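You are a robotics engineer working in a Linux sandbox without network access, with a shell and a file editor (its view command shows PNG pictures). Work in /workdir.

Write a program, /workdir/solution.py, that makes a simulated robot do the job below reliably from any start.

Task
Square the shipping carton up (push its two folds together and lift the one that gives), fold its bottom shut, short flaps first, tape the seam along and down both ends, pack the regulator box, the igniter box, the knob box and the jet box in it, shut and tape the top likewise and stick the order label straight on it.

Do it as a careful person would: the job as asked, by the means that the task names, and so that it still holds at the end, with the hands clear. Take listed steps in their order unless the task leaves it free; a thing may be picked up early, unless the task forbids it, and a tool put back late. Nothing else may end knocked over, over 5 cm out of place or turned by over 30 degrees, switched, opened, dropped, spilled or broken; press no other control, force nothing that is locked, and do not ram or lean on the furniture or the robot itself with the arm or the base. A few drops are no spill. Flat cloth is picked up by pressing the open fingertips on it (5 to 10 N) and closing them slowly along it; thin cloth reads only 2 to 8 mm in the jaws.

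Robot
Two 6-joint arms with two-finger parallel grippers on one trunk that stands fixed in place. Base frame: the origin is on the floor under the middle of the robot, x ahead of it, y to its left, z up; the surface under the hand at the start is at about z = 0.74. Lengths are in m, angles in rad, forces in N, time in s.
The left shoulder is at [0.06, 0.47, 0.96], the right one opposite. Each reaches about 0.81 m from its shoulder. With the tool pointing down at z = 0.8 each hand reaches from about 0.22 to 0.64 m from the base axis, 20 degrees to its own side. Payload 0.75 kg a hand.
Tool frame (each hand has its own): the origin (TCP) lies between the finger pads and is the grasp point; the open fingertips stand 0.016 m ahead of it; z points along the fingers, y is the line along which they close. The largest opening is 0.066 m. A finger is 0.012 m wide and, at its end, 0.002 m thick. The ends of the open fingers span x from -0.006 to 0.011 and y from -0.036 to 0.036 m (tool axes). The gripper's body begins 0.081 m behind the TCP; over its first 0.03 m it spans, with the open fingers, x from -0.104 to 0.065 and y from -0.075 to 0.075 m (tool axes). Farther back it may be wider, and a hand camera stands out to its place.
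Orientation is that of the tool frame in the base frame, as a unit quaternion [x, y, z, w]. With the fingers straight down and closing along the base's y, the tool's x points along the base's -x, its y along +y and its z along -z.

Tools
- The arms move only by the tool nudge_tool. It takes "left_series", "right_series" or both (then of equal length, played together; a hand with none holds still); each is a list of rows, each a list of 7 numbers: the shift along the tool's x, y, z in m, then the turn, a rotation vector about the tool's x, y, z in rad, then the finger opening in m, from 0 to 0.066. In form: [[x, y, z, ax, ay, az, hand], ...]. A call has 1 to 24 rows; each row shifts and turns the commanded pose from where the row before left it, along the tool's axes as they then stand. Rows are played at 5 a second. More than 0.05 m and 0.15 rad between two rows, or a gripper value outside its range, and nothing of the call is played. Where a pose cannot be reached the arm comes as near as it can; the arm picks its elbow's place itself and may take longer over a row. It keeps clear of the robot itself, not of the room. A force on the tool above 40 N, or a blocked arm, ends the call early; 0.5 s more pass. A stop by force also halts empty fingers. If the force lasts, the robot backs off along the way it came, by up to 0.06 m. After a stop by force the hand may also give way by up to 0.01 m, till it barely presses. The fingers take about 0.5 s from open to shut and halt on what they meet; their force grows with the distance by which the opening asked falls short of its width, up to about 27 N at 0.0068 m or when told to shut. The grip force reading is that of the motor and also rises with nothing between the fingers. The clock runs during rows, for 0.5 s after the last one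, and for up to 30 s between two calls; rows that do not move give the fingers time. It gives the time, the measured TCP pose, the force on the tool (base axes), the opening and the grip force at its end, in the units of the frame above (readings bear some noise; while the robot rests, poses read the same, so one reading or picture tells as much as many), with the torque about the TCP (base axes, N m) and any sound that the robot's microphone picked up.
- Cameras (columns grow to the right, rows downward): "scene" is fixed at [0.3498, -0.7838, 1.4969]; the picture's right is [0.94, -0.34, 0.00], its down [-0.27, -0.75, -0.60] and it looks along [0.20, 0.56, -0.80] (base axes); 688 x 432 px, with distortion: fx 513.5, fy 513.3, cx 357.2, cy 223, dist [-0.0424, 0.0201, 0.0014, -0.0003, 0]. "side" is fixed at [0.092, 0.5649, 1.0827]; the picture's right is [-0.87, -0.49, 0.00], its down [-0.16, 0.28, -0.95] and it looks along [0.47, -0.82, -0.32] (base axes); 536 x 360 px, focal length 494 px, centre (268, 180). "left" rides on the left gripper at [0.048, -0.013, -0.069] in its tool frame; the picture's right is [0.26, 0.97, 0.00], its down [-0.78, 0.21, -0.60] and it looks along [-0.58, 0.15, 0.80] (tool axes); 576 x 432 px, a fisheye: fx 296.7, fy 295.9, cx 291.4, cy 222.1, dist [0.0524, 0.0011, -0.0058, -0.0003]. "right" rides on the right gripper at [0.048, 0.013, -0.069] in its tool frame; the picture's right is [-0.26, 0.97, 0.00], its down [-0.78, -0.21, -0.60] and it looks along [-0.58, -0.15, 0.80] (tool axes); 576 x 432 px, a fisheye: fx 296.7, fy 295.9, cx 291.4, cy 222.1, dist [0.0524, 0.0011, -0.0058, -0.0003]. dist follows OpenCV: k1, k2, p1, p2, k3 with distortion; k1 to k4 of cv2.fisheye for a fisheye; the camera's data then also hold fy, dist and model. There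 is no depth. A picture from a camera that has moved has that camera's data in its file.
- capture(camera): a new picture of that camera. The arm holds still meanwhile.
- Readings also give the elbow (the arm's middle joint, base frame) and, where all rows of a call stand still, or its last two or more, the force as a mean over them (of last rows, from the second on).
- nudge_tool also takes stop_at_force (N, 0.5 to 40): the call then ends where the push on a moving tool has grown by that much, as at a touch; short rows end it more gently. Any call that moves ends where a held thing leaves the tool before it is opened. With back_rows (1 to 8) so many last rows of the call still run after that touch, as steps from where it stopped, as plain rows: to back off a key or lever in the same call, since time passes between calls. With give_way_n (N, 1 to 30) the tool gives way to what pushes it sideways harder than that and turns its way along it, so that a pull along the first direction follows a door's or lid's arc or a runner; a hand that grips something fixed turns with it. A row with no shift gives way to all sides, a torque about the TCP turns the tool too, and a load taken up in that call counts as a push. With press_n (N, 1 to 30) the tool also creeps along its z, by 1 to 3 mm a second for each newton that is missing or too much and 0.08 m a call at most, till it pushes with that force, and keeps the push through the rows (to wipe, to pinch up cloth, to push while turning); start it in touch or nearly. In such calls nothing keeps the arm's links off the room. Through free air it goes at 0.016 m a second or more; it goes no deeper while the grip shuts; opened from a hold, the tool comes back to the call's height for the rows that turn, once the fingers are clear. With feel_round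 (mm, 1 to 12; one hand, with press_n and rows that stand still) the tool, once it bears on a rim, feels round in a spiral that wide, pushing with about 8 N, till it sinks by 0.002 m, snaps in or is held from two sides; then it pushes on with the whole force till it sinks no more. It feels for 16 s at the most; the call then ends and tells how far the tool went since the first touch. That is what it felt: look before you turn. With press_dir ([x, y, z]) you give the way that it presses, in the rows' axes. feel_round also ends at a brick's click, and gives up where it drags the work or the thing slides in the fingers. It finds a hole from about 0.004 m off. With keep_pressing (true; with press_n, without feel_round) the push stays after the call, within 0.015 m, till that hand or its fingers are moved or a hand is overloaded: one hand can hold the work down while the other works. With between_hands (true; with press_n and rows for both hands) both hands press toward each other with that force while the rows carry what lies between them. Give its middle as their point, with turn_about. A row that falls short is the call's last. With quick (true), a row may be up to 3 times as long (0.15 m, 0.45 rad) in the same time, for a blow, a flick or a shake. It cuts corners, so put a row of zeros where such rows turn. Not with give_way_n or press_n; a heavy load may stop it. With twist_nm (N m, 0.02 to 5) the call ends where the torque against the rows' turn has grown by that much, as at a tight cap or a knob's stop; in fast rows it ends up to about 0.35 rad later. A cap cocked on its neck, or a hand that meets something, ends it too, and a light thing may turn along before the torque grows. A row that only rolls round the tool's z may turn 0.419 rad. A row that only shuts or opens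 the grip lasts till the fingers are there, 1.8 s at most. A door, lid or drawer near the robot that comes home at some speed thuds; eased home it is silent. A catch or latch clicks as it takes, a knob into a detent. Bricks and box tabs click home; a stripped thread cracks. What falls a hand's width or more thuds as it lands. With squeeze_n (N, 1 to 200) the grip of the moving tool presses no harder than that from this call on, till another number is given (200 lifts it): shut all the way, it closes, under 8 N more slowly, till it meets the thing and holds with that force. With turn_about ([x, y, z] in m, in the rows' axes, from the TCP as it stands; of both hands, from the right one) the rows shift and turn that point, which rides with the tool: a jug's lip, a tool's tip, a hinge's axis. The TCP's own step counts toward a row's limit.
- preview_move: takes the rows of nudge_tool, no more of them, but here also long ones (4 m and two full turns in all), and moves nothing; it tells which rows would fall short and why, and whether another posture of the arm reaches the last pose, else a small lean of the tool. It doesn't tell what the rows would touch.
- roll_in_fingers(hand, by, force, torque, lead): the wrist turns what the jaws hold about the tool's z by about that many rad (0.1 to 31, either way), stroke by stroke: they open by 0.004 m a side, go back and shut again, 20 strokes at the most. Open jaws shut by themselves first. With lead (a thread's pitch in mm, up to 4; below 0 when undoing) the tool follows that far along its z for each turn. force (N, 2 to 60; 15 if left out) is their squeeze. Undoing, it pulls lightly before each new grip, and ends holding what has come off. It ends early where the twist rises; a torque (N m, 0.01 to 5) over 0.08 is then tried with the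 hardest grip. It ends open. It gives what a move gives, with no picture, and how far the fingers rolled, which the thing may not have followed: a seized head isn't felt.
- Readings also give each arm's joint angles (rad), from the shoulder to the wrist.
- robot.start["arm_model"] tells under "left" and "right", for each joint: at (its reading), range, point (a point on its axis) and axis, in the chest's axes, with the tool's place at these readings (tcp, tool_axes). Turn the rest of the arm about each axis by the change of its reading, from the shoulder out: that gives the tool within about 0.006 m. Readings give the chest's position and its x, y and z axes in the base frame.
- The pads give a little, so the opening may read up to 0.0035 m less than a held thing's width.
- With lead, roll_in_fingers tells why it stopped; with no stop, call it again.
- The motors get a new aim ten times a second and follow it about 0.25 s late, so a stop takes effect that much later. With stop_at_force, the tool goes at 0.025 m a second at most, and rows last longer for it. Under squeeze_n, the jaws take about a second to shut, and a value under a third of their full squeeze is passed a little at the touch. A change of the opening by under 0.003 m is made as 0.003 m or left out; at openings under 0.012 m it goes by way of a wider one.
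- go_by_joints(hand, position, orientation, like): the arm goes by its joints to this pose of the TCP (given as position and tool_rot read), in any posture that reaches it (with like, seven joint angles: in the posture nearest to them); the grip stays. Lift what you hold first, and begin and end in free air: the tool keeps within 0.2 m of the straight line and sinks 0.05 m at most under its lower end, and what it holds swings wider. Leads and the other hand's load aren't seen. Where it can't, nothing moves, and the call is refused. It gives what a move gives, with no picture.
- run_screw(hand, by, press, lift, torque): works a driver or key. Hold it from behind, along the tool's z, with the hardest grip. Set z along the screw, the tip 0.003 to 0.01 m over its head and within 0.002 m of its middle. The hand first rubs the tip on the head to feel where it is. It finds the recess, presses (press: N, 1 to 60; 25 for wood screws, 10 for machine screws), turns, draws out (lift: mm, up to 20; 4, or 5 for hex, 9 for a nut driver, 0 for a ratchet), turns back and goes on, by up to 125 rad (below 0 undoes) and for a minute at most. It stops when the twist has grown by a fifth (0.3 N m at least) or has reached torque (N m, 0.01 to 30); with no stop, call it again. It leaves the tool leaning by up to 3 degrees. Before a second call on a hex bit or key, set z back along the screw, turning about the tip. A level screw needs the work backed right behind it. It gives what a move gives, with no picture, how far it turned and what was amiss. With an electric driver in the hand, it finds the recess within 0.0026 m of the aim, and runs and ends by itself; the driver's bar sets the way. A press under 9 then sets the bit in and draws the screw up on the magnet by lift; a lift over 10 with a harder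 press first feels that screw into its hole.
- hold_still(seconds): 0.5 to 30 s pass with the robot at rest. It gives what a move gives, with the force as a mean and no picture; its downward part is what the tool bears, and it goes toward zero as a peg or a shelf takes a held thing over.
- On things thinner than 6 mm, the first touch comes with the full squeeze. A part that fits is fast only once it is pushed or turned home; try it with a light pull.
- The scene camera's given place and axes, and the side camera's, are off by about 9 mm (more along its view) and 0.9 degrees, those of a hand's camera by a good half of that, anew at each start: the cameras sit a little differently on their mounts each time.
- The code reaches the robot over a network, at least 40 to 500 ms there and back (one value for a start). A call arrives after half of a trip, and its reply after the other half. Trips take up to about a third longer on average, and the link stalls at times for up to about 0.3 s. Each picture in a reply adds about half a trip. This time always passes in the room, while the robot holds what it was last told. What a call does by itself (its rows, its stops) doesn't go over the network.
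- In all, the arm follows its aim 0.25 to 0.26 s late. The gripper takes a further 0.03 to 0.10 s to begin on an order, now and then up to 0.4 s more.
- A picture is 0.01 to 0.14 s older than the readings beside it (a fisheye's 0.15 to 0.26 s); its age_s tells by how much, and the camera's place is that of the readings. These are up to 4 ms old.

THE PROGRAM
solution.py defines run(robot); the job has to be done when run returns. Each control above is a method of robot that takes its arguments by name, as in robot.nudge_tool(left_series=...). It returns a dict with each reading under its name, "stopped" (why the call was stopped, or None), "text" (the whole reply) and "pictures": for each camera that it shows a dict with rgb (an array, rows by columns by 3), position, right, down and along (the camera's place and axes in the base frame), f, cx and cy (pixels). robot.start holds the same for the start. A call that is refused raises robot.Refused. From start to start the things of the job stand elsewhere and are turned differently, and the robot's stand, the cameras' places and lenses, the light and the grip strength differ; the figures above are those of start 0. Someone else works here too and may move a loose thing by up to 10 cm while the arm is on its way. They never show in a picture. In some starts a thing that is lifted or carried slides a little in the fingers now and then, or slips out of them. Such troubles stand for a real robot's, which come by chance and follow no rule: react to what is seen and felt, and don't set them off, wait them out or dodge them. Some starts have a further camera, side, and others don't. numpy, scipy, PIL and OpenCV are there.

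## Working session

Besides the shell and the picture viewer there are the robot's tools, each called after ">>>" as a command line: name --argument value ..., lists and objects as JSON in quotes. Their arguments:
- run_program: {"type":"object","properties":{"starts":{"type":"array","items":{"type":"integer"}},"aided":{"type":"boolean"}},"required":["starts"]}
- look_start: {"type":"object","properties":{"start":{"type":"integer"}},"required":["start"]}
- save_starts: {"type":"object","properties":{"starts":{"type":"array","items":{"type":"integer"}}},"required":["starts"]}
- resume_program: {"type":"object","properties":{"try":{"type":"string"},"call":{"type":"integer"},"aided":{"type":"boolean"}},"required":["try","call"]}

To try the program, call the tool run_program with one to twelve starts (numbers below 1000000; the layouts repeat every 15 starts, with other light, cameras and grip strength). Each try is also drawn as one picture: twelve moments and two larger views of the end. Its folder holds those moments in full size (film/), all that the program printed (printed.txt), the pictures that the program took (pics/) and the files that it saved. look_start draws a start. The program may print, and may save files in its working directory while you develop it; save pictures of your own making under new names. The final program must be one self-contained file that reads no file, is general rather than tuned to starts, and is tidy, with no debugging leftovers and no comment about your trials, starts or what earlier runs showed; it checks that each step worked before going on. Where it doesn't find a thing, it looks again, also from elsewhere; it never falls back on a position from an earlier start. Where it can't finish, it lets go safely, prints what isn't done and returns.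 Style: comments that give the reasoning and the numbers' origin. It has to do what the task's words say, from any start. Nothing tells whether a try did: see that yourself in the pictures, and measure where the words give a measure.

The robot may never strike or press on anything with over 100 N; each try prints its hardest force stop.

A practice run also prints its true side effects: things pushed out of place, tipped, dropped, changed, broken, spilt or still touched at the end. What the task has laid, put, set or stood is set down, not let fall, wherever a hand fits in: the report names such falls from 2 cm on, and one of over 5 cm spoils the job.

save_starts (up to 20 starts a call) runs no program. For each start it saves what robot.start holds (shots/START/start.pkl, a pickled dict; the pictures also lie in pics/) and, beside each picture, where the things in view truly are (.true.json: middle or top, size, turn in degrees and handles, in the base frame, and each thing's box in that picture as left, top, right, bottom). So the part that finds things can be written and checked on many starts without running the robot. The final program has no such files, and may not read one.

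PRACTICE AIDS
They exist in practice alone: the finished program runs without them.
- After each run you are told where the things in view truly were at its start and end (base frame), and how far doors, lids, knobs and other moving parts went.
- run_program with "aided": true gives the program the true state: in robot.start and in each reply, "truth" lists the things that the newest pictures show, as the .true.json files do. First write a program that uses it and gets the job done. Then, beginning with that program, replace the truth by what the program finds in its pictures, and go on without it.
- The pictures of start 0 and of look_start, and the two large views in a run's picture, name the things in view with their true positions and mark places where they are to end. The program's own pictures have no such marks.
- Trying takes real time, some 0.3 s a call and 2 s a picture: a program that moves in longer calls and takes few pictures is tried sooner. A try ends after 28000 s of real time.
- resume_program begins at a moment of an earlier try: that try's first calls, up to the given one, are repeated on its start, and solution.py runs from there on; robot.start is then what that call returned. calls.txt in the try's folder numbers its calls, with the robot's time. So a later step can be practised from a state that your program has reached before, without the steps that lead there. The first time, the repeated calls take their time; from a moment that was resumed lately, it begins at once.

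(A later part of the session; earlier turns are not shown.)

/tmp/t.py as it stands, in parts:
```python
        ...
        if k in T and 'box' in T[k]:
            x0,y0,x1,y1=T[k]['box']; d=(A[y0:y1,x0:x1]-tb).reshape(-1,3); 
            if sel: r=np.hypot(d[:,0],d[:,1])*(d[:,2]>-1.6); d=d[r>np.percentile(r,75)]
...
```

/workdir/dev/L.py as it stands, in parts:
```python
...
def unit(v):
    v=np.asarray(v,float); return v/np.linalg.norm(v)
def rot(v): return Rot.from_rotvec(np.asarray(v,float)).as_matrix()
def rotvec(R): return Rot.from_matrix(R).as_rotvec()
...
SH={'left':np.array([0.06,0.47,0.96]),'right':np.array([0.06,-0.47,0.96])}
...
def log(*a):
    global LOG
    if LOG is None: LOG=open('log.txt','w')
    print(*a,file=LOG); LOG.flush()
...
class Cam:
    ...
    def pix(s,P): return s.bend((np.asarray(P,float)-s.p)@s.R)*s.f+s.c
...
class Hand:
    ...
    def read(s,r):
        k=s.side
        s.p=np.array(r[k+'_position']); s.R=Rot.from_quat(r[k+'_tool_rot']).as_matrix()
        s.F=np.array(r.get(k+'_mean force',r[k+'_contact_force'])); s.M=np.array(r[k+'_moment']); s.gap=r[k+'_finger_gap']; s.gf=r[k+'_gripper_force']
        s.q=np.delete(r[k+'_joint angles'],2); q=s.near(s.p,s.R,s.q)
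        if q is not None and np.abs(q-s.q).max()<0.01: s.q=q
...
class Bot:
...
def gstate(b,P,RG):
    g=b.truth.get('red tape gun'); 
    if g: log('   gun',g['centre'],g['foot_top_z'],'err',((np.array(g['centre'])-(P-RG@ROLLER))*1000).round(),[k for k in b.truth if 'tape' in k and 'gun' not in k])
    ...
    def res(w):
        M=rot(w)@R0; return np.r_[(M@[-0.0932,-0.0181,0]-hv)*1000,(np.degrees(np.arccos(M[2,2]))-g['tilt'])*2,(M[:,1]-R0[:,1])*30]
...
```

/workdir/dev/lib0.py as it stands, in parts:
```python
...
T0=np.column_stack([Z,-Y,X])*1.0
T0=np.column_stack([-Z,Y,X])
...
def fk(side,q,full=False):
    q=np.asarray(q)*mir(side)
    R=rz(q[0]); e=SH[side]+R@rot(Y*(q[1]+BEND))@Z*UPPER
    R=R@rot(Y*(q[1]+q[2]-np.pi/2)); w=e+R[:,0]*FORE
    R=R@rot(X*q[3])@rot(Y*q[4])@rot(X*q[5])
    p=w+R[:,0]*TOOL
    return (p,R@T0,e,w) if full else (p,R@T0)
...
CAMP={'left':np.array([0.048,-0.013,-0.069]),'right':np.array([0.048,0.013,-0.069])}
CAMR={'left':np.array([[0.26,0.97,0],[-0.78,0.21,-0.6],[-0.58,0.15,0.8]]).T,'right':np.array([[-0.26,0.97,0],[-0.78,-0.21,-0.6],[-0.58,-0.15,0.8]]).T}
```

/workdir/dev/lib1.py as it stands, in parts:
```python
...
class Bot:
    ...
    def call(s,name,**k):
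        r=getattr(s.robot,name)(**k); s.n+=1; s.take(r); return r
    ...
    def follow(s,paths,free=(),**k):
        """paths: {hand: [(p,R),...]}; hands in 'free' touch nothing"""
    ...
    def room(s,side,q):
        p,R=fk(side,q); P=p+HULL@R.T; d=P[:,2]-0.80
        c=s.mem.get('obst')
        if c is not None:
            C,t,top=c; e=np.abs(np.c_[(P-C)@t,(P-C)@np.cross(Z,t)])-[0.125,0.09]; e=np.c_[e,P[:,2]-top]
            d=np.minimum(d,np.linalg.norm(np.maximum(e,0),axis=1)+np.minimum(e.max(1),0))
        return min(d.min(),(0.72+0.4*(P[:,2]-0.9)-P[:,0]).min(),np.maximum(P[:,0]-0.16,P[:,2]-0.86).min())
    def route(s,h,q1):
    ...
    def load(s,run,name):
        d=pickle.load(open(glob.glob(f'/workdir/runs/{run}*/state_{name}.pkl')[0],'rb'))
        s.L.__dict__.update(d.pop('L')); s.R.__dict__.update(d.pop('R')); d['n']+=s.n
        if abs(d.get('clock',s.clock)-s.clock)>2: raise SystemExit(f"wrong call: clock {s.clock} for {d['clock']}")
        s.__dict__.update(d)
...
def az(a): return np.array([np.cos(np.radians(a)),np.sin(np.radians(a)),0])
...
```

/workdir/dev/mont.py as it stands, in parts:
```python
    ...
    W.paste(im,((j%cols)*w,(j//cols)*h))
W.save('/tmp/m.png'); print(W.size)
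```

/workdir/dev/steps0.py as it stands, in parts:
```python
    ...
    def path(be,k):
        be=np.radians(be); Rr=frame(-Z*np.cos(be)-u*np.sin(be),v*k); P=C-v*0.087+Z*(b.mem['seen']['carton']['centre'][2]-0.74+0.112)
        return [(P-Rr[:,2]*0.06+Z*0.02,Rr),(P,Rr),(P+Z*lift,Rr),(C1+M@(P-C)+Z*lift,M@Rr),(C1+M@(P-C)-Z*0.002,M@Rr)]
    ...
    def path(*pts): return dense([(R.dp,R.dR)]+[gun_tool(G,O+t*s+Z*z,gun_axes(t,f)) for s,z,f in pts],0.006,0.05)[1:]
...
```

```bash
cd /workdir/dev; sed -i 's/d=(A\[y0:y1,x0:x1\]-tb)/d=(A[max(y0,0):y1+1,max(x0,0):x1+1]-tb)/' /tmp/t.py; python3 /tmp/t.py 2>&1 | tail -16
```

```text
0  | r T[12 25] 165 s[16 13 -58] | l T[13 25] 166 r[-28 -56 -62] i[73 9 -95] j[10 49 -16] | s T[17 27] 148 s[16 15 -52]
1  | r T[8 25] 186 s[17 14 -39] | l T[12 26] 162 r[-12 -31 -32] i[62 2 -88] k[-33 4 -33] j[-2 -11 -142] | s T[11 29] 159 s[16 14 -41]
2  | r T[21 31] 155 s[16 13 -28] | l T[13 24] 197 r[-19 -45 -46] i[65 3 -74] k[-24 5 -43] j[16 66 -31] | s T[14 24] 163 s[16 14 -34]
3  | r T[6 16] 194 s[19 15 -31] | l T[4 13] 230 r[-19 -47 -43] i[51 7 -60] k[-14 8 -68] j[21 65 -36] | s T[8 16] 185 s[19 14 -39]
4  | r T[14 28] 155 s[17 14 -54] | l T[8 23] 170 r[-22 -48 -55] i[62 5 -79] k[-52 9 -70] j[16 72 -51] | s T[13 25] 161 s[16 15 -47]
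5  | r T[11 21] 174 s[15 13 -35] | l T[7 16] 162 r[-29 -56 -63] i[69 4 -88] k[-54 7 -62] j[13 67 -24] | s T[17 21] 152 s[15 14 -41]
6  | r T[2 14] 186 s[24 18 -38] | l T[10 19] 184 r[-21 -51 -57] i[78 11 -98] k[-27 9 -40] j[5 51 -2] | s T[6 17] 193 s[21 16 -41]
7  | r T[2 20] 196 s[23 19 -31] | l T[4 18] 186 r[-15 -46 -42] i[51 11 -62] k[-27 16 -56] j[13 56 -18] | s T[6 23] 177 s[21 15 -36]
8  | r T[8 23] 193 s[19 15 -27] | l T[5 19] 183 r[-20 -51 -53] i[76 9 -96] k[-31 13 -40] j[11 61 -17] | s T[5 18] 203 s[21 17 -34]
9  | r T[15 24] 163 s[17 13 -42] | l T[15 25] 187 r[-28 -55 -58] i[51 2 -107] k[-28 0 -26] j[9 54 -17] | s T[18 26] 153 s[15 14 -42]
10  | r T[13 24] 147 s[15 14 -32] | l T[12 23] 183 r[-26 -52 -59] i[52 3 -71] k[-45 8 -60] | s T[18 27] 147 s[15 14 -36]
11  | r T[3 22] 178 | l T[0 22] 211 r[-19 -51 -56] i[69 9 -79] k[-37 14 -84] j[5 60 -3] | s T[1 21] 184
12  | r T[7 20] 206 s[24 16 -32] | l T[4 16] 188 r[-9 -40 -40] i[61 10 -64] k[-37 13 -57] j[5 34 -5] | s T[7 21] 193 s[22 15 -37]
13  | r T[15 23] 155 s[17 14 -37] | l T[14 23] 166 r[-27 -55 -63] i[69 4 -84] k[-39 8 -47] j[14 60 -46] | s T[12 23] 157 s[16 13 -37]
14  | r T[21 26] 164 s[17 14 -39] | l T[10 23] 185 r[-22 -50 -48] i[68 10 -85] k[-38 9 -30] j[9 58 -13] | s T[14 22] 177 s[18 15 -41]
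```

```bash
cd /workdir/dev; cat > e34.py <<'E'
def run(robot):
    b=Bot(robot); L,R=b.L,b.R; T0=dict(b.truth)
    c=b.truth.get('carton') or dict(centre=[0.45,-0.15,0.74],yaw=-90); u=az(c['yaw']); M=np.array(c['centre'])+u*0.085; v=np.cross(Z,u)
    K=np.array([M+u*i*0.205+v*j*0.136 for i in(-1,1) for j in(-1,1)]); rng=np.random.default_rng(int(abs(M[0]*1e4))); data=[]
    home=np.array([0.2,-0.2,1.4,0,1.2,0])
    for h,o in((R,L),(L,R)):
        b.follow({o:b.route(o,home*[-2,1,1,1,1,1])},[o]); qs=[]
        while len(qs)<22:
            q=np.array([rng.uniform(0,1.2),rng.uniform(-0.3,0.9),rng.uniform(0.6,2.4),rng.uniform(-2.8,2.8),rng.uniform(0.3,2.0),rng.uniform(-2.9,2.9)])
            p,Rr=fk(h.side,q); cp=p+Rr@CAMP[h.side]; d=(K-cp)@(Rr@CAMR[h.side]); ax=np.degrees(np.arctan2(d[:,0],d[:,2])); ay=np.degrees(np.arctan2(d[:,1],np.hypot(d[:,0],d[:,2])))
            if b.room(h.side,q)>0.05 and p[0]<0.6 and cp[2]>0.92 and ((np.abs(ax)<48)&(ay>-36)&(ay<16)).sum()>=3 and np.linalg.norm(cp-M)<0.6: qs.append(q)
        while qs:
            q=qs.pop(int(np.argmin([np.abs(k-h.q).max() for k in qs])))
            b.follow({h:b.route(h,q)},[h]); b.call('hold_still',seconds=0.5); r=b.call('capture',camera=h.side)
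            data.append(dict(side=h.side,q=h.q.copy(),way=h.way.copy(),p=h.p,R=h.R,pic=r['pictures'][h.side],truth=r.get('truth')))
    pickle.dump(dict(data=data,start=robot.start),open('cal.pkl','wb'))
E
./mk lib0.py cam0.py lib1.py gun0.py steps0.py e34.py; time python3 mock.py; grep -c BRANCH /tmp/log.txt
```

```text
mock ok 174 s
0
real	0m1.904s
user	0m2.062s
sys	0m0.035s
```

>>> run_program --starts '[8,3,20]' --aided true

```text
start 8: the program ran to its end; ended at 182 s after 136 calls; force stops 0; side effects: none; picture: runs/060_start8/film.png
truly, at the start (base frame, m): shipping carton middle [0.439, -0.166, 0.742], turned -84.0 degrees; regulator box middle [0.401, 0.112, 0.759], turned -75.0 degrees; shipping carton inside top [0.395, -0.171, 0.828], turned -84.0 degrees; igniter box middle [0.501, 0.209, 0.755], turned 177.0 degrees; knob box middle [0.501, 0.091, 0.759], turned -97.0 degrees; jet box middle [0.434, 0.291, 0.753], turned -87.0 degrees; order label middle [0.668, 0.168, 0.815], turned -108.0 degrees; shipping carton left wall middle [0.436, -0.132, 0.749], turned to 2.0 degrees (shut 90.0, open 0.0); shipping carton left bottom flap middle [0.346, -0.14, 0.749], turned to 0.0 degrees (shut 90.0, open 0.0); shipping carton front bottom flap middle [0.346, -0.176, 0.742], turned to 0.0 degrees (shut 90.0, open 0.0); shipping carton left top flap middle [0.525, -0.123, 0.749], turned to 0.0 degrees (shut 90.0, open 0.0); shipping carton back wall middle [0.456, -0.336, 0.752], turned to 178.0 degrees (shut 90.0, open 0.0); shipping carton front top flap middle [0.532, -0.157, 0.742], turned to 0.0 degrees (shut 90.0, open 0.0); shipping carton back bottom flap middle [0.363, -0.345, 0.752], turned to 0.0 degrees (shut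 90.0, open 0.0); shipping carton right wall middle [0.459, -0.371, 0.745], turned to 2.0 degrees (shut 90.0, open 0.0); shipping carton right bottom flap middle [0.37, -0.379, 0.745], turned to -0.0 degrees (shut 90.0, open 0.0)
truly, at the end (base frame, m): shipping carton middle [0.439, -0.166, 0.742], turned -84.0 degrees; regulator box middle [0.401, 0.112, 0.759], turned -75.0 degrees; shipping carton inside top [0.395, -0.171, 0.828], turned -84.0 degrees; igniter box middle [0.501, 0.209, 0.755], turned 177.0 degrees; knob box middle [0.501, 0.091, 0.759], turned -97.0 degrees; jet box middle [0.434, 0.291, 0.753], turned -87.0 degrees; order label middle [0.668, 0.168, 0.815], turned -108.0 degrees; label feeder middle [0.692, 0.16, 0.777], turned -108.0 degrees; rack post middle [0.539, 0.443, 0.806], turned -90.0 degrees; shipping carton left top flap middle [0.525, -0.123, 0.749], turned to 0.0 degrees (shut 90.0, open 0.0); shipping carton left wall middle [0.436, -0.132, 0.749], turned to 2.0 degrees (shut 90.0, open 0.0); shipping carton front top flap middle [0.532, -0.157, 0.742], turned to 0.0 degrees (shut 90.0, open 0.0); shipping carton left bottom flap middle [0.346, -0.14, 0.749], turned to 0.0 degrees (shut 90.0, open 0.0)
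truly, parts that move: shipping carton left wall turns from 90 (shut) to 0 (open) degrees: 2 at the start, 2 to 2 on the way, 2 at the end; shipping carton left bottom flap turns from 90 (shut) to 0 (open) degrees: 0 at the start, 0 to 0 on the way, 0 at the end; shipping carton front bottom flap turns from 90 (shut) to 0 (open) degrees: 0 at the start, 0 to 0 on the way, 0 at the end; shipping carton left top flap turns from 90 (shut) to 0 (open) degrees: 0 at the start, 0 to 0 on the way, 0 at the end; shipping carton back wall turns from 90 (shut) to 0 (open) degrees: 178 at the start, 178 to 178 on the way, 178 at the end; shipping carton front top flap turns from 90 (shut) to 0 (open) degrees: 0 at the start, 0 to 0 on the way, 0 at the end; shipping carton back bottom flap turns from 90 (shut) to 0 (open) degrees: 0 at the start, 0 to 0 on the way, 0 at the end; shipping carton right wall turns from 90 (shut) to 0 (open) degrees: 2 at the start, 2 to 2 on the way, 2 at the end

start 3: the program ran to its end; ended at 176 s after 136 calls; force stops 0; side effects: none; picture: runs/060_start3/film.png
truly, at the start (base frame, m): shipping carton middle [0.454, -0.134, 0.742], turned -90.0 degrees; regulator box middle [0.306, 0.097, 0.759], turned -164.0 degrees; shipping carton inside top [0.409, -0.134, 0.828], turned -90.0 degrees; igniter box middle [0.399, 0.242, 0.755], turned -28.0 degrees; knob box middle [0.455, 0.037, 0.759], turned 141.0 degrees; jet box middle [0.523, 0.246, 0.753], turned -146.0 degrees; order label middle [0.574, 0.142, 0.815], turned -90.0 degrees; shipping carton front bottom flap middle [0.36, -0.134, 0.742], turned to 0.0 degrees (shut 90.0, open 0.0); shipping carton left bottom flap middle [0.364, -0.098, 0.749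], turned to 0.0 degrees (shut 90.0, open 0.0); shipping carton back bottom flap middle [0.36, -0.303, 0.752], turned to 0.0 degrees (shut 90.0, open 0.0); shipping carton left wall middle [0.454, -0.098, 0.749], turned to 2.0 degrees (shut 90.0, open 0.0); shipping carton back wall middle [0.454, -0.303, 0.752], turned to 178.0 degrees (shut 90.0, open 0.0); shipping carton right bottom flap middle [0.364, -0.339, 0.745], turned to -0.0 degrees (shut 90.0, open 0.0); shipping carton right wall middle [0.454, -0.339, 0.745], turned to 2.0 degrees (shut 90.0, open 0.0); shipping carton front top flap middle [0.548, -0.134, 0.742], turned to 0.0 degrees (shut 90.0, open 0.0); shipping carton left top flap middle [0.544, -0.098, 0.749], turned to 0.0 degrees (shut 90.0, open 0.0)
truly, at the end (base frame, m): shipping carton middle [0.454, -0.134, 0.742], turned -90.0 degrees; regulator box middle [0.306, 0.097, 0.759], turned -164.0 degrees; shipping carton inside top [0.409, -0.134, 0.828], turned -90.0 degrees; igniter box middle [0.399, 0.242, 0.755], turned -28.0 degrees; knob box middle [0.455, 0.037, 0.759], turned 141.0 degrees; jet box middle [0.523, 0.246, 0.753], turned -146.0 degrees; order label middle [0.574, 0.142, 0.815], turned -90.0 degrees; shipping carton left bottom flap middle [0.364, -0.098, 0.749], turned to 0.0 degrees (shut 90.0, open 0.0); shipping carton left wall middle [0.454, -0.098, 0.749], turned to 2.0 degrees (shut 90.0, open 0.0); shipping carton front bottom flap middle [0.36, -0.134, 0.742], turned to 0.0 degrees (shut 90.0, open 0.0); shipping carton left top flap middle [0.544, -0.098, 0.749], turned to 0.0 degrees (shut 90.0, open 0.0)
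truly, parts that move: shipping carton front bottom flap turns from 90 (shut) to 0 (open) degrees: 0 at the start, 0 to 0 on the way, 0 at the end; shipping carton left bottom flap turns from 90 (shut) to 0 (open) degrees: 0 at the start, 0 to 0 on the way, 0 at the end; shipping carton back bottom flap turns from 90 (shut) to 0 (open) degrees: 0 at the start, 0 to 0 on the way, 0 at the end; shipping carton left wall turns from 90 (shut) to 0 (open) degrees: 2 at the start, 2 to 2 on the way, 2 at the end; shipping carton back wall turns from 90 (shut) to 0 (open) degrees: 178 at the start, 178 to 178 on the way, 178 at the end; shipping carton right bottom flap turns from 90 (shut) to 0 (open) degrees: -0 at the start, -0 to -0 on the way, -0 at the end; shipping carton right wall turns from 90 (shut) to 0 (open) degrees: 2 at the start, 2 to 2 on the way, 2 at the end; shipping carton front top flap turns from 90 (shut) to 0 (open) degrees: 0 at the start, 0 to 0 on the way, 0 at the end

start 20: the program ran to its end; ended at 224 s after 136 calls; force stops 0; side effects: none; picture: runs/060_start20/film.png
truly, at the start (base frame, m): shipping carton middle [0.454, -0.184, 0.742], turned -90.0 degrees; regulator box middle [0.425, 0.032, 0.759], turned -42.0 degrees; shipping carton inside top [0.409, -0.184, 0.828], turned -90.0 degrees; igniter box middle [0.352, 0.157, 0.755], turned -135.0 degrees; knob box middle [0.549, -0.023, 0.759], turned -32.0 degrees; jet box middle [0.491, 0.134, 0.753], turned -14.0 degrees; order label middle [0.574, 0.092, 0.815], turned -90.0 degrees; shipping carton left bottom flap middle [0.364, -0.148, 0.749], turned to 0.0 degrees (shut 90.0, open 0.0); shipping carton front bottom flap middle [0.36,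 -0.184, 0.742], turned to 0.0 degrees (shut 90.0, open 0.0); shipping carton left wall middle [0.454, -0.148, 0.749], turned to 2.0 degrees (shut 90.0, open 0.0); shipping carton back bottom flap middle [0.36, -0.353, 0.752], turned to 0.0 degrees (shut 90.0, open 0.0); label feeder middle [0.6, 0.091, 0.777], turned -90.0 degrees; shipping carton left top flap middle [0.544, -0.148, 0.749], turned to 0.0 degrees (shut 90.0, open 0.0); shipping carton back wall middle [0.454, -0.353, 0.752], turned to 178.0 degrees (shut 90.0, open 0.0); shipping carton front top flap middle [0.548, -0.184, 0.742], turned to 0.0 degrees (shut 90.0, open 0.0); shipping carton right bottom flap middle [0.364, -0.389, 0.745], turned to -0.0 degrees (shut 90.0, open 0.0)
truly, at the end (base frame, m): shipping carton middle [0.454, -0.184, 0.742], turned -90.0 degrees; regulator box middle [0.425, 0.032, 0.759], turned -42.0 degrees; shipping carton inside top [0.409, -0.184, 0.828], turned -90.0 degrees; igniter box middle [0.352, 0.157, 0.755], turned -135.0 degrees; knob box middle [0.549, -0.023, 0.759], turned -32.0 degrees; jet box middle [0.491, 0.134, 0.753], turned -14.0 degrees; order label middle [0.574, 0.092, 0.815], turned -90.0 degrees; shipping carton left bottom flap middle [0.364, -0.148, 0.749], turned to 0.0 degrees (shut 90.0, open 0.0); shipping carton left wall middle [0.454, -0.148, 0.749], turned to 2.0 degrees (shut 90.0, open 0.0); shipping carton front bottom flap middle [0.36, -0.184, 0.742], turned to 0.0 degrees (shut 90.0, open 0.0); label feeder middle [0.6, 0.091, 0.777], turned -90.0 degrees
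truly, parts that move: shipping carton left bottom flap turns from 90 (shut) to 0 (open) degrees: 0 at the start, 0 to 0 on the way, 0 at the end; shipping carton front bottom flap turns from 90 (shut) to 0 (open) degrees: 0 at the start, 0 to 0 on the way, 0 at the end; shipping carton left wall turns from 90 (shut) to 0 (open) degrees: 2 at the start, 2 to 2 on the way, 2 at the end; shipping carton back bottom flap turns from 90 (shut) to 0 (open) degrees: 0 at the start, 0 to 0 on the way, 0 at the end; shipping carton left top flap turns from 90 (shut) to 0 (open) degrees: 0 at the start, 0 to 0 on the way, 0 at the end; shipping carton back wall turns from 90 (shut) to 0 (open) degrees: 178 at the start, 178 to 178 on the way, 178 at the end; shipping carton front top flap turns from 90 (shut) to 0 (open) degrees: 0 at the start, 0 to 0 on the way, 0 at the end; shipping carton right bottom flap turns from 90 (shut) to 0 (open) degrees: -0 at the start, -0 to -0 on the way, -0 at the end
```

```bash
cd /workdir/runs; ls | tail -3; ls -la $(ls | tail -1) | head
```

```text
060_start20
060_start3
060_start8
total 36560
drwxr-xr-x  4 agent agent     4096 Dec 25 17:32 .
drwxr-xr-x 63 agent agent     4096 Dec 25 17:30 ..
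-rw-r--r--  1 agent agent 35956766 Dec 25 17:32 cal.pkl
-rw-r--r--  1 agent agent     2811 Jan  1  1970 calls.txt
drwxr-xr-x  2 agent agent     4096 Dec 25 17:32 film
-rw-r--r--  1 agent agent  1415619 Jan  1  1970 film.png
-rw-r--r--  1 agent agent     5012 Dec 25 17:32 log.txt
drwxr-xr-x  2 agent agent     4096 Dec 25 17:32 pics
-rw-r--r--  1 agent agent        0 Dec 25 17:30 printed.txt
```

```bash
cd /workdir/dev; cat > vis0.py <<'E'
def tones(rgb):
    c=np.log(rgb.astype(np.float32)+4); return np.stack([c[...,0]-c[...,1],c[...,1]-c[...,2],c[...,1]],-1)
def sample(img,uv):
    uv=np.asarray(uv,np.float32); f=uv.reshape(-1,2); n=len(f); f=np.resize(f,((n+999)//1000*1000,2)).reshape(-1,1000,2)
    out=cv2.remap(img,f[...,0],f[...,1],cv2.INTER_LINEAR,borderMode=cv2.BORDER_CONSTANT,borderValue=0)
    return out.reshape(-1,*img.shape[2:])[:n].reshape(*uv.shape[:-1],*img.shape[2:])
def soft(x): return 1/(1+np.exp(-np.clip(x,-30,30)))
def table_tone(c):
    g=np.stack(np.meshgrid(np.arange(0.32,0.62,0.005),np.arange(-0.55,0.25,0.005),[0.74]),-1).reshape(-1,3)
    v=tones(sample(cv2.GaussianBlur(c.rgb,(0,0),1.5),c.pix(g))); v=v[v[:,2]>3]
    return np.median(v[v[:,2]>=np.percentile(v[:,2],85)],0)
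def like(tone,col,side=0.07):
    col=np.array(col); n=np.linalg.norm(col); a=tone[...,:2]@col/n**2; p=(tone[...,0]*col[1]-tone[...,1]*col[0])/n
    return (soft((a-0.5)/0.1)*soft((side*(1+0.5*np.maximum(a,0))-np.abs(p))/0.015)*soft((tone[...,2]+1.5)/0.1)).astype(np.float32)
CARD=(0.18,0.16)
def prep(c,white):
    c.img=cv2.GaussianBlur(c.rgb.astype(np.float32),(0,0),0.8); c.tone=tones(cv2.GaussianBlur(c.img,(0,0),0.8))-white; c.lit=soft((c.tone[...,2]+1.0)/0.08).astype(np.float32)
def cuboid(lo,hi):
    P=np.array([[(lo,hi)[i>>k&1][k] for k in range(3)] for i in range(8)],float)
    return P[[[0,1,3,2],[4,5,7,6],[0,1,5,4],[2,3,7,6],[0,2,6,4],[1,3,7,5]]]
def rim(faces,n):
    s=(np.arange(n)+0.5)[:,None]/n; return faces[:,:,None]*(1-s)+np.roll(faces,-1,1)[:,:,None]*s
def outline(c,faces,n=16):
    """which rim points lie on the silhouette, and their outward normals"""
    uv=c.pix(rim(faces,n)); corner=c.pix(faces); mask=np.zeros(c.rgb.shape[:2],np.uint8)
    for f,k in zip(uv,corner): cv2.fillPoly(mask,[np.round(np.concatenate([k[:,None],f],1).reshape(-1,2)*8).astype(np.int32)],255,shift=3)
    t=np.gradient(uv,axis=2); L=np.linalg.norm(t,axis=-1,keepdims=True)+1e-9; nr=(t/L)[...,::-1]*[1,-1]
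    a,b=sample(mask,uv+nr*2.0)>127,sample(mask,uv-nr*2.0)>127; nr=np.where(a[...,None],-nr,nr).reshape(-1,2); uv=uv.reshape(-1,2)
    ok=(a!=b).ravel()&(uv>4).all(1)&(uv<np.array(mask.shape[::-1])-5).all(1)
    idx=np.flatnonzero(ok); idx=idx[np.unique(np.round(uv[idx]/4),axis=0,return_index=True)[1]]
    return idx,uv[idx],nr[idx]
def edges(c,own,uv,nr,reach):
    k=np.arange(-reach-5,reach+6); at=uv[:,None]+nr[:,None]*k[:,None]
    m=sample(own,at); lit=sample(c.lit,at); col=sample(c.img,at); n=2*reach+1
    win=lambda a,i,j:sum(a[:,5+d:5+d+n] for d in range(i,j+1))/(j-i+1)
    step=win(col,-3,-2)-win(col,2,3); size=np.linalg.norm(step,axis=-1)
    score=win(m,-5,-2)*(1-win(m,2,5))*win(lit,3,5)*size/(size+10)*(1-0.3*(k[5:-5]/reach)**2)
    j=score.argmax(1); r=np.arange(len(j))
    prof=np.einsum('nkc,nc->nk',col[r[:,None],j[:,None]+np.arange(1,10)],step[r,j]); g=np.maximum(prof[:,:-1]-prof[:,1:],0)**3+1e-9
    return k[5+j]+(g@(np.arange(8)-3.5))/g.sum(1),score[r,j]
def moved(c,d):
    m=copy.copy(c); m.R=rot(d[:3])@c.R; m.p=c.p+d[3:]; return m
def solve(res,x,steps):
    for _ in range(3):
        r=res(x); J=np.stack([(res(x+d)-r) for d in np.diag(steps)],1); x=x-np.linalg.lstsq(J,r,rcond=None)[0]*steps
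    return x,J
import copy
E
cat lib0.py cam0.py lib1.py gun0.py steps0.py vis0.py > L.py
cat > cal1.py <<'E'
import sys; sys.path.insert(0,'/workdir/dev')
from L import *
out=[]; ims=[]
for run in ('060_start8','060_start3','060_start20'):
  D=pickle.load(open(f'/workdir/runs/{run}/cal.pkl','rb')); T={t['name']:t for t in D['start']['truth']}
  O=np.array(T['shipping carton']['centre'])*[1,1,0]; u=unit((np.array(T['shipping carton right wall']['centre'])-T['shipping carton left wall']['centre'])*[1,1,0]); M=np.column_stack([u,np.cross(Z,u),Z])
  faces=cuboid([-0.121,-0.135,0.742],[0.289,0.135,0.751])@M.T+O
  for i,d in enumerate(D['data']):
    c=Cam(d['pic']); prep(c,table_tone(Cam(D['start']['pictures'][d['side']]))); own=like(c.tone,CARD)
    idx,uv,nr=outline(c,faces,24); P=rim(faces,24).reshape(-1,3); bl=cv2.GaussianBlur(own,(0,0),2); best=None
    for w in np.radians(np.stack(np.meshgrid(*[np.arange(-7.5,8,1.5)]*3),-1).reshape(-1,3)):
        q=moved(c,np.r_[w,0,0,0]).pix(P[idx]); s=(sample(bl,q-nr*5)*(1-sample(bl,q+nr*5))*sample(c.lit,q+nr*5)).sum()
        if not best or s>best[0]: best=(s,w)
    x=np.r_[best[1],0,0,0]
    for reach in (12,8,5,3,3):
        m=moved(c,x); idx,uv,nr=outline(m,faces,40); P=rim(faces,40).reshape(-1,3)[idx]; off,sc=edges(m,own,uv,nr,reach); w=np.sqrt(sc*(sc>0.2)/(1+(off/(reach/3))**2)); tg=uv+nr*off[:,None]
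        x,J=solve(lambda x:np.r_[((moved(c,x).pix(P)-tg)*nr).sum(1)*w/3,x/[0.1,0.1,0.1,0.02,0.02,0.02]],x,np.full(6,1e-4))
    good=sc>0.2; sd=np.sqrt(np.diag(np.linalg.inv(J.T@J)))*1e-4
    out.append(dict(run=run,side=d['side'],q=d['q'],way=d['way'],p=d['p'],R=d['R'],cp=c.p,cR=c.R,x=x,sd=sd,n=good.sum(),rms=np.median(np.abs(off[good])),info=J.T@J/1e-8))
    if i%4==0:
        im=c.rgb[...,::-1].copy()
        for a,g in zip(uv,good): cv2.circle(im,tuple(a.round().astype(int)),1,(0,255,0) if g else (0,0,255),-1)
        ims.append(cv2.resize(im,None,fx=0.48,fy=0.48,interpolation=cv2.INTER_AREA))
pickle.dump(out,open('/workdir/dev/cal1.pkl','wb'))
cv2.imwrite('/tmp/m.png',np.vstack([np.hstack(ims[i:i+5]) for i in range(0,20,5)]))
for o in out[:44:2]: print(o['side'][0],o['q'].round(1),np.degrees(o['x'][:3]).round(1),(o['x'][3:]*1000).round(),o['n'],o['rms'].round(1),np.degrees(o['sd'][:3]).max().round(1))
E
time python3 cal1.py
```

```text
Traceback (most recent call last):
  File "/workdir/dev/cal1.py", line 6, in <module>
    O=np.array(T['shipping carton']['centre'])*[1,1,0]; u=unit((np.array(T['shipping carton right wall']['centre'])-T['shipping carton left wall']['centre'])*[1,1,0]); M=np.column_stack([u,np.cross(Z,u),Z])
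                                                                         ~^^^^^^^^^^^^^^^^^^^^^^^^^^^^^^
KeyError: 'shipping carton right wall'

real	0m11.075s
user	0m10.937s
sys	0m0.300s
```

```bash
cd /workdir/dev; sed -i "s/T\['shipping carton right wall'\]/T['shipping carton back wall']/" cal1.py; time python3 cal1.py
```

```text
r [0.8 0.3 1.3 0.1 1.8 0.9] [ 1.2  0.6 -1.6] [ 8. -3.  7.] 133 0.6 1.1
r [1.1 0.2 1.6 0.1 1.7 0.3] [ 1.1  0.2 -1.7] [ 4.  2. 10.] 124 0.7 0.9
r [ 0.5 -0.   1.5  0.1  1.4 -0.5] [ 1.6 -0.2 -2.4] [-7. -4.  4.] 107 0.5 1.6
r [ 0.1 -0.1  1.4 -0.   2.  -0.2] [ 0.4  0.8 -1.2] [11. -3. -1.] 131 0.5 1.4
r [0.6 0.2 1.2 0.2 1.8 1.6] [ 0.8 -0.2 -1.4] [ 2. -2.  2.] 160 0.7 1.4
r [0.2 0.3 0.7 0.2 1.6 2.3] [ 2.  -0.2 -2.1] [ -8. -10.  -3.] 150 1.5 1.4
r [0.1 0.5 1.3 0.3 1.4 2.6] [ 2.7 -1.1 -2.8] [-14. -17.  -8.] 172 0.8 0.9
r [0.9 0.  1.2 0.1 1.7 2.2] [ 1.1 -0.1 -1.5] [-1. -2.  5.] 132 0.7 1.3
r [ 0.9  0.   2.2 -0.1  0.7  0.3] [ 1.5  0.2 -2.3] [-0.  9.  5.] 91 0.7 0.7
r [ 1.1  0.5  1.4 -1.1  1.4 -1.9] [ 4.  -0.4 -0.7] [ 2. -7.  8.] 95 0.6 2.6
r [ 0.3  0.   1.   0.   1.8 -1.8] [ 2.6  0.5 -1.7] [  4. -14. -13.] 123 0.9 1.4
l [ 0.4  0.7  1.1  0.4  1.6 -1. ] [-2.3 -1.2 -3.2] [ 7. -4. -9.] 139 0.7 0.7
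l [ 1.   0.1  1.9  0.8  0.4 -0.6] [ 0.5 -1.9 -1.7] [18. -3.  6.] 112 0.6 1.0
l [1.  0.5 1.5 1.1 0.9 0.6] [-1.9 -1.1 -1.8] [11.  4. -5.] 105 0.7 1.9
l [0.5 0.1 2.3 1.6 0.9 0.6] [ 0.2 -3.6 -0.3] [-5. -3. -9.] 128 0.6 0.9
l [ 0.4  0.3  2.2  2.4  1.2 -0.5] [ 2.2 -2.6  1. ] [  9.  -9. -13.] 92 0.4 1.0
l [0.6 0.4 1.  0.7 1.7 0.2] [-2.9 -2.4 -2.2] [  2.  -0. -17.] 135 0.9 1.2
l [1.1 0.4 1.1 0.2 1.  1.1] [-0.3 -1.  -3.1] [13.  1. -5.] 130 0.5 0.9
l [0.8 0.3 1.6 1.4 0.8 1.7] [-0.5 -3.3 -0.2] [-10.  -4.  -7.] 139 0.7 1.1
l [0.3 0.8 0.8 1.5 1.6 1.6] [-1.8 -3.   0.4] [-10.   0.  -5.] 139 0.7 1.1
l [ 1.   0.3  1.  -0.5  1.   2.9] [ 1.4 -0.3 -3.6] [  4.   3. -14.] 156 1.0 1.3
l [ 1.1  0.1  2.1  0.3  0.3 -2.1] [ 0.1 -2.  -2.1] [ -2. -10.   1.] 84 0.2 1.4
real	0m16.285s
user	0m16.302s
sys	0m0.251s
```

View /tmp/m.png

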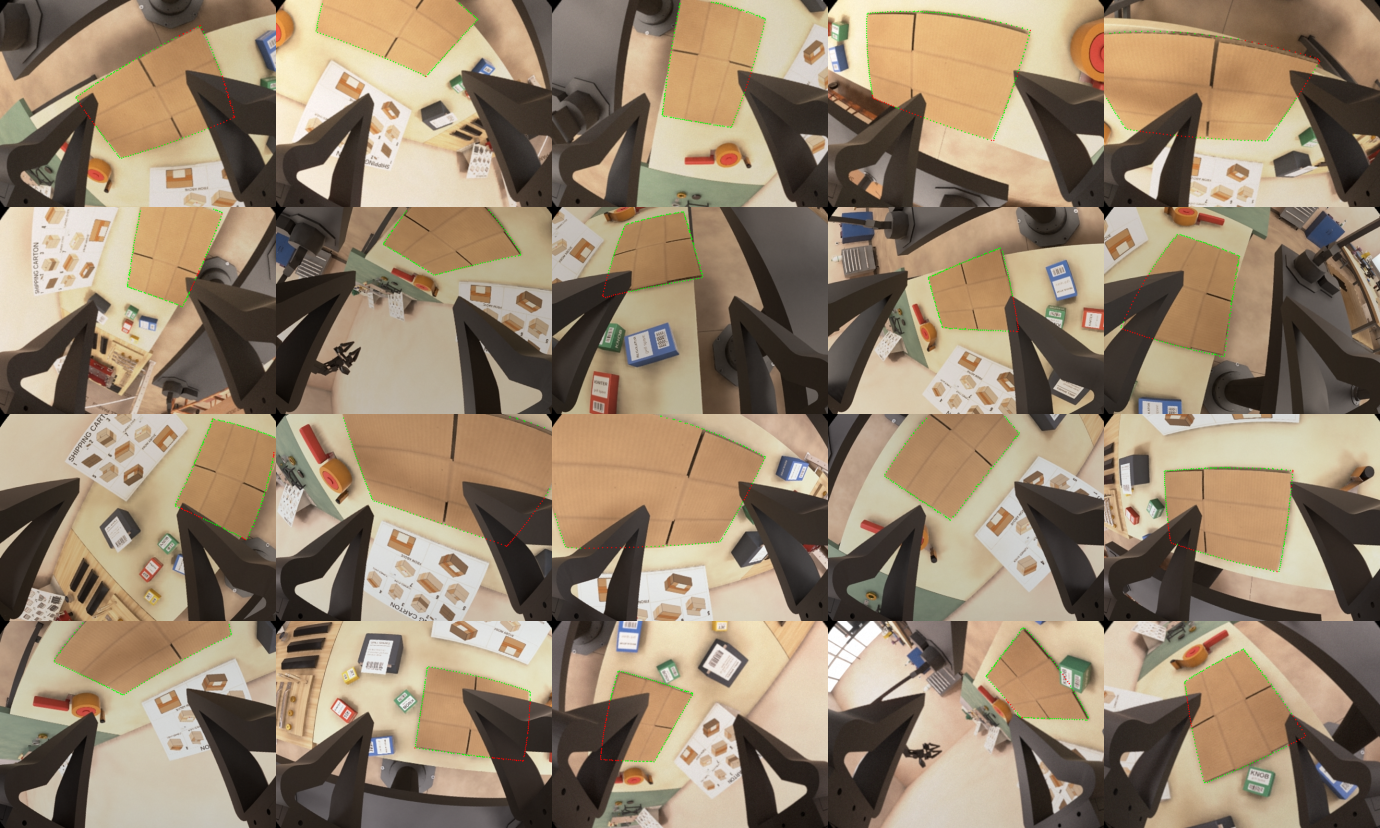

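```bash
cd /workdir/dev; cat > cal2.py <<'E'
import sys; sys.path.insert(0,'/workdir/dev')
from L import *
D=pickle.load(open('cal1.pkl','rb')); D=[d for d in D if d['n']>70 and d['rms']<1.2]; print(len(D))
def jac(side,q,cp):
    p,R=fk(side,q); J=[]; tau=[]
    def pts(q):
        p,R,e,w=fk(side,q,True); return 0.8*(e+SH[side])[2]/2+0.7*(e+w)[2]/2+0.7*(w+R[:,2]*0.1-R[:,0]*0.005)[2]
    for j in range(6):
        dq=np.eye(6)[j]*1e-5; p1,R1=fk(side,q+dq); w=rotvec(R1@R.T)/1e-5; J.append(np.r_[w,(p1-p)/1e-5+np.cross(w,cp-p)]); tau.append(-9.81*(pts(q+dq)-pts(q))/1e-5)
    return np.array(J).T,np.array(tau)
groups=sorted({(d['run'],d['side']) for d in D})
def fit(terms,show=False):
    rows=[];ys=[];Ws=[]
    for d in D:
        J,tau=jac(d['side'],d['q'],d['cp']); g=groups.index((d['run'],d['side'])); A=np.zeros((6,12*len(groups))); M=np.zeros((6,6)); M[:3,:3]=M[3:,3:]=d['R']
        A[:,12*g:12*g+12]=np.c_[J,M]; F={'sag':J*tau,'sign':J*np.tanh(tau/0.05),'way':J*(1-2*d['way'])}
        A=np.column_stack([A]+[F[t] for t in terms]); I=d['info']-np.diag(1/np.array([0.1,0.1,0.1,0.02,0.02,0.02])**2)*0.999; W=np.linalg.cholesky(I+1e-6*np.eye(6)).T
        rows.append(W@A); ys.append(W@d['x']); d['A']=A
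    pr=np.r_[np.tile([0.03]*6+[0.009]*3+[0.003]*3,len(groups)),[0.1]*(6*len(terms))]
    A=np.vstack(rows+[np.diag(1/pr)]); y=np.r_[np.concatenate(ys),pr*0]; x=np.linalg.lstsq(A,y,rcond=None)[0]; r=(A@x-y)[:6*len(D)].reshape(-1,6)
    print(terms,'chi per view median',np.median(np.linalg.norm(r,axis=1)).round(2),'rms',np.sqrt((r**2).sum(1).mean()).round(2))
    if show:
        for g,k in enumerate(groups): print(k,np.degrees(x[12*g:12*g+6]).round(1),np.degrees(x[12*g+6:12*g+9]).round(1),(x[12*g+9:12*g+12]*1000).round(1))
        for i,t in enumerate(terms): print(t,np.degrees(x[12*len(groups)+6*i:][:6]).round(2))
        e=np.array([d['x']-d['A']@x for d in D]); print('resid',np.degrees(e[:,:3].std(0)).round(2),(e[:,3:].std(0)*1000).round(1))
        E=[]
        for d in D:
            w=d['A'].copy(); g=groups.index((d['run'],d['side'])); w[:,12*g+6:12*g+12]=0; t=w@x; E.append(np.r_[np.degrees(np.linalg.norm(t[:3])),(t[3:]+np.cross(t[:3],d['p']-d['cp']))*1000])
        E=np.array(E); print('tcp error: mean',E.mean(0).round(1),'sd',E.std(0).round(1))
for t in ([],['sag'],['way'],['sag','sign'],['sag','way']): fit(t)
fit(['sag','sign','way'],True)
E
python3 cal2.py
```

```text
127
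[] chi per view median 3.25 rms 4.08
['sag'] chi per view median 3.25 rms 4.03
['way'] chi per view median 3.23 rms 4.02
['sag', 'sign'] chi per view median 3.26 rms 3.99
['sag', 'way'] chi per view median 3.26 rms 3.98
['sag', 'sign', 'way'] chi per view median 3.21 rms 3.94
('060_start20', 'left') [-0.9  0.3 -0.1  2.1  0.9 -2.7] [-0.2  0.6  0.4] [-2.  -5.  -6.4]
('060_start20', 'right') [-0.  -0.2 -0.4 -1.5  3.5 -0.5] [-0.2 -0.1 -0.1] [-6.4  1.2  3.2]
('060_start3', 'left') [ 1.   0.6 -0.3 -3.9  1.4  1.1] [-0.3  0.8 -0.1] [-0.1 -1.3 -0.9]
('060_start3', 'right') [ 0.9 -0.3  0.1 -3.   1.3 -1.1] [-0.3 -0.3 -0.1] [-3.2 -0.3  3. ]
('060_start8', 'left') [-0.  -0.1  0.5  0.7 -0.7 -3.6] [ 0.1 -0.2  0.2] [-5.   6.4  4.6]
('060_start8', 'right') [ 0.9 -0.4  0.1 -0.3 -0.   2.3] [0.  0.1 0.1] [-2.6  1.9  1.1]
sag [ 0.   -0.    0.18  0.05  0.32 -1.98]
sign [ 0.    0.23 -1.06 -0.1  -0.11  0.09]
way [-0.06  0.01 -0.   -0.01 -0.02 -0.07]
resid [0.91 0.76 0.52] [6.6 7.6 6.3]
tcp error: mean [ 3.  -0.9 -1.5  0.5] sd [1.  4.7 4.8 5. ]
```

```bash
cd /workdir/dev; cat > /tmp/t.py <<'E'
import sys; sys.path.insert(0,'/workdir/dev')
from L import *
for s in list(range(15)):
    r=pickle.load(open(f'/workdir/shots/{s}/start.pkl','rb')); line=f"{s} {np.array(r['chest position'])}"
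    for k in('left','right'):
        q=np.delete(r[k+'_joint angles'],2); p,R=fk(k,q); Rr=Rot.from_quat(r[k+'_tool_rot']).as_matrix(); c=Cam(r['pictures'][k])
        line+=f" | {((p-r[k+'_position'])*1000).round(1)} {np.degrees(np.linalg.norm(rotvec(R.T@Rr))):.2f} {(R.T@(c.p-p)*1000).round().astype(int)} {(R.T@c.R[:,2]).round(2)} f{c.f[0]:.0f} {c.rgb.shape[1]}"
    if s<7: print(re.sub(' +',' ',line))
print()
for s in range(15):
    T={}
    for f in glob.glob(f'/workdir/shots/{s}/pics/*.true.json'): T.update({t['name']:t for t in json.load(open(f))['things']})
    g=lambda k:(f"({T[k]['centre'][0]*100:.0f},{T[k]['centre'][1]*100:.0f},{T[k]['yaw']:.0f})" if k in T else '-')
    print(s,*[k[:3]+g(k) for k in('shipping carton','regulator box','igniter box','knob box','jet box','order label','leaflet','red tape gun')])
E
python3 /tmp/t.py
```

```text
0 [-0.0001 0.0002 0.96 ] | [-0.2 -0.2 0.5] 0.06 [ 49 -12 -69] [-0.58 0.16 0.8 ] f297 576 | [-0.1 0.1 -0.4] 0.13 [ 47 12 -69] [-0.58 -0.15 0.8 ] f297 576
1 [ 0.0002 -0. 0.96 ] | [ 0.3 0.3 -0.3] 0.12 [ 47 -12 -70] [-0.58 0.15 0.8 ] f297 576 | [-0.4 0.2 0.2] 0.21 [ 47 12 -68] [-0.58 -0.15 0.8 ] f297 576
2 [-0. 0.0001 0.9599] | [0.3 0.3 0.5] 0.07 [ 48 -12 -69] [-0.58 0.15 0.8 ] f297 576 | [-0.4 0.1 0. ] 0.14 [ 47 12 -69] [-0.58 -0.15 0.8 ] f297 576
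3 [-0. 0.0001 0.96 ] | [0.2 0.3 0.3] 0.07 [ 49 -12 -70] [-0.58 0.15 0.8 ] f297 576 | [-0.1 -0.4 0.1] 0.13 [ 47 13 -69] [-0.58 -0.15 0.8 ] f297 576
4 [-0.0001 -0.0001 0.96 ] | [-0.3 0. 0.4] 0.06 [ 48 -14 -70] [-0.58 0.15 0.8 ] f297 576 | [ 0.3 -0.2 -0.4] 0.15 [ 48 13 -69] [-0.58 -0.15 0.8 ] f297 576
5 [0. 0.0001 0.9601] | [-0.6 -0.2 0. ] 0.14 [ 47 -11 -70] [-0.58 0.15 0.8 ] f297 576 | [-0.3 0.2 -0.4] 0.15 [ 48 12 -69] [-0.58 -0.15 0.8 ] f297 576
6 [0. 0.0002 0.9599] | [ 0.1 0.3 -0.6] 0.17 [ 47 -13 -70] [-0.58 0.15 0.8 ] f297 576 | [-0.4 -0.3 0.3] 0.14 [ 48 13 -69] [-0.58 -0.15 0.8 ] f297 576

0 shi(57,-26,-93) reg(44,3,161) ign(35,10,-6) kno(57,-7,-98) jet(45,19,140) ord(54,7,-92) lea- red-
1 shi(40,-5,-91) reg(36,28,-21) ign(48,32,178) kno(43,17,69) jet(33,14,31) ord(57,30,-99) lea- red-
2 shi- reg(33,7,77) ign(39,16,3) kno(50,-2,-141) jet(48,20,-156) ord(57,9,-90) lea- red-
3 shi(45,-13,-90) reg(31,10,-164) ign(40,24,-28) kno(46,4,141) jet(52,25,-146) ord(57,14,-90) lea- red-
4 shi(50,-13,-90) reg(42,6,41) ign(35,22,-17) kno(53,15,177) jet(51,26,31) ord(62,14,-90) lea- red-
5 shi(45,-18,-90) reg(42,3,-42) ign(35,16,-135) kno(55,-2,-32) jet(49,13,-14) ord(57,9,-90) lea- red-
6 shi(43,-14,-68) reg(44,26,-101) ign(35,10,65) kno(45,6,-110) jet(34,27,-14) ord(60,10,-96) lea- red-
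7 shi(45,-8,-90) reg(34,14,29) ign(35,30,-43) kno(54,8,-76) jet(48,19,-76) ord(57,19,-90) lea- red-
8 shi(44,-17,-84) reg(40,11,-75) ign(50,21,177) kno(50,9,-97) jet(43,29,-87) ord(67,17,-108) lea- red-
9 shi(45,-13,-90) reg(35,4,-180) ign(52,3,-83) kno(38,23,145) jet(47,18,-9) ord(57,14,-90) lea- red-
10 shi(45,-14,-92) reg(37,10,-36) ign(41,29,-32) kno(48,5,136) jet(56,7,86) ord(54,23,-107) lea- red-
11 shi(42,-26,-84) reg(40,-4,137) ign(47,12,-91) kno(50,-5,96) jet(34,12,-176) ord(57,4,-90) lea- red-
12 shi(38,-10,-81) reg(38,8,-101) ign(41,28,-82) kno(55,3,5) jet(41,19,-116) ord(57,13,-88) lea- red-
13 shi(50,-25,-107) reg(40,-4,-92) ign(38,8,89) kno(46,20,114) jet(56,18,103) ord(57,4,-98) lea- red-
14 shi(43,-14,-71) reg(36,22,67) ign(32,10,166) kno(45,5,-161) jet(48,16,-37) ord(58,14,-98) lea- red-
```

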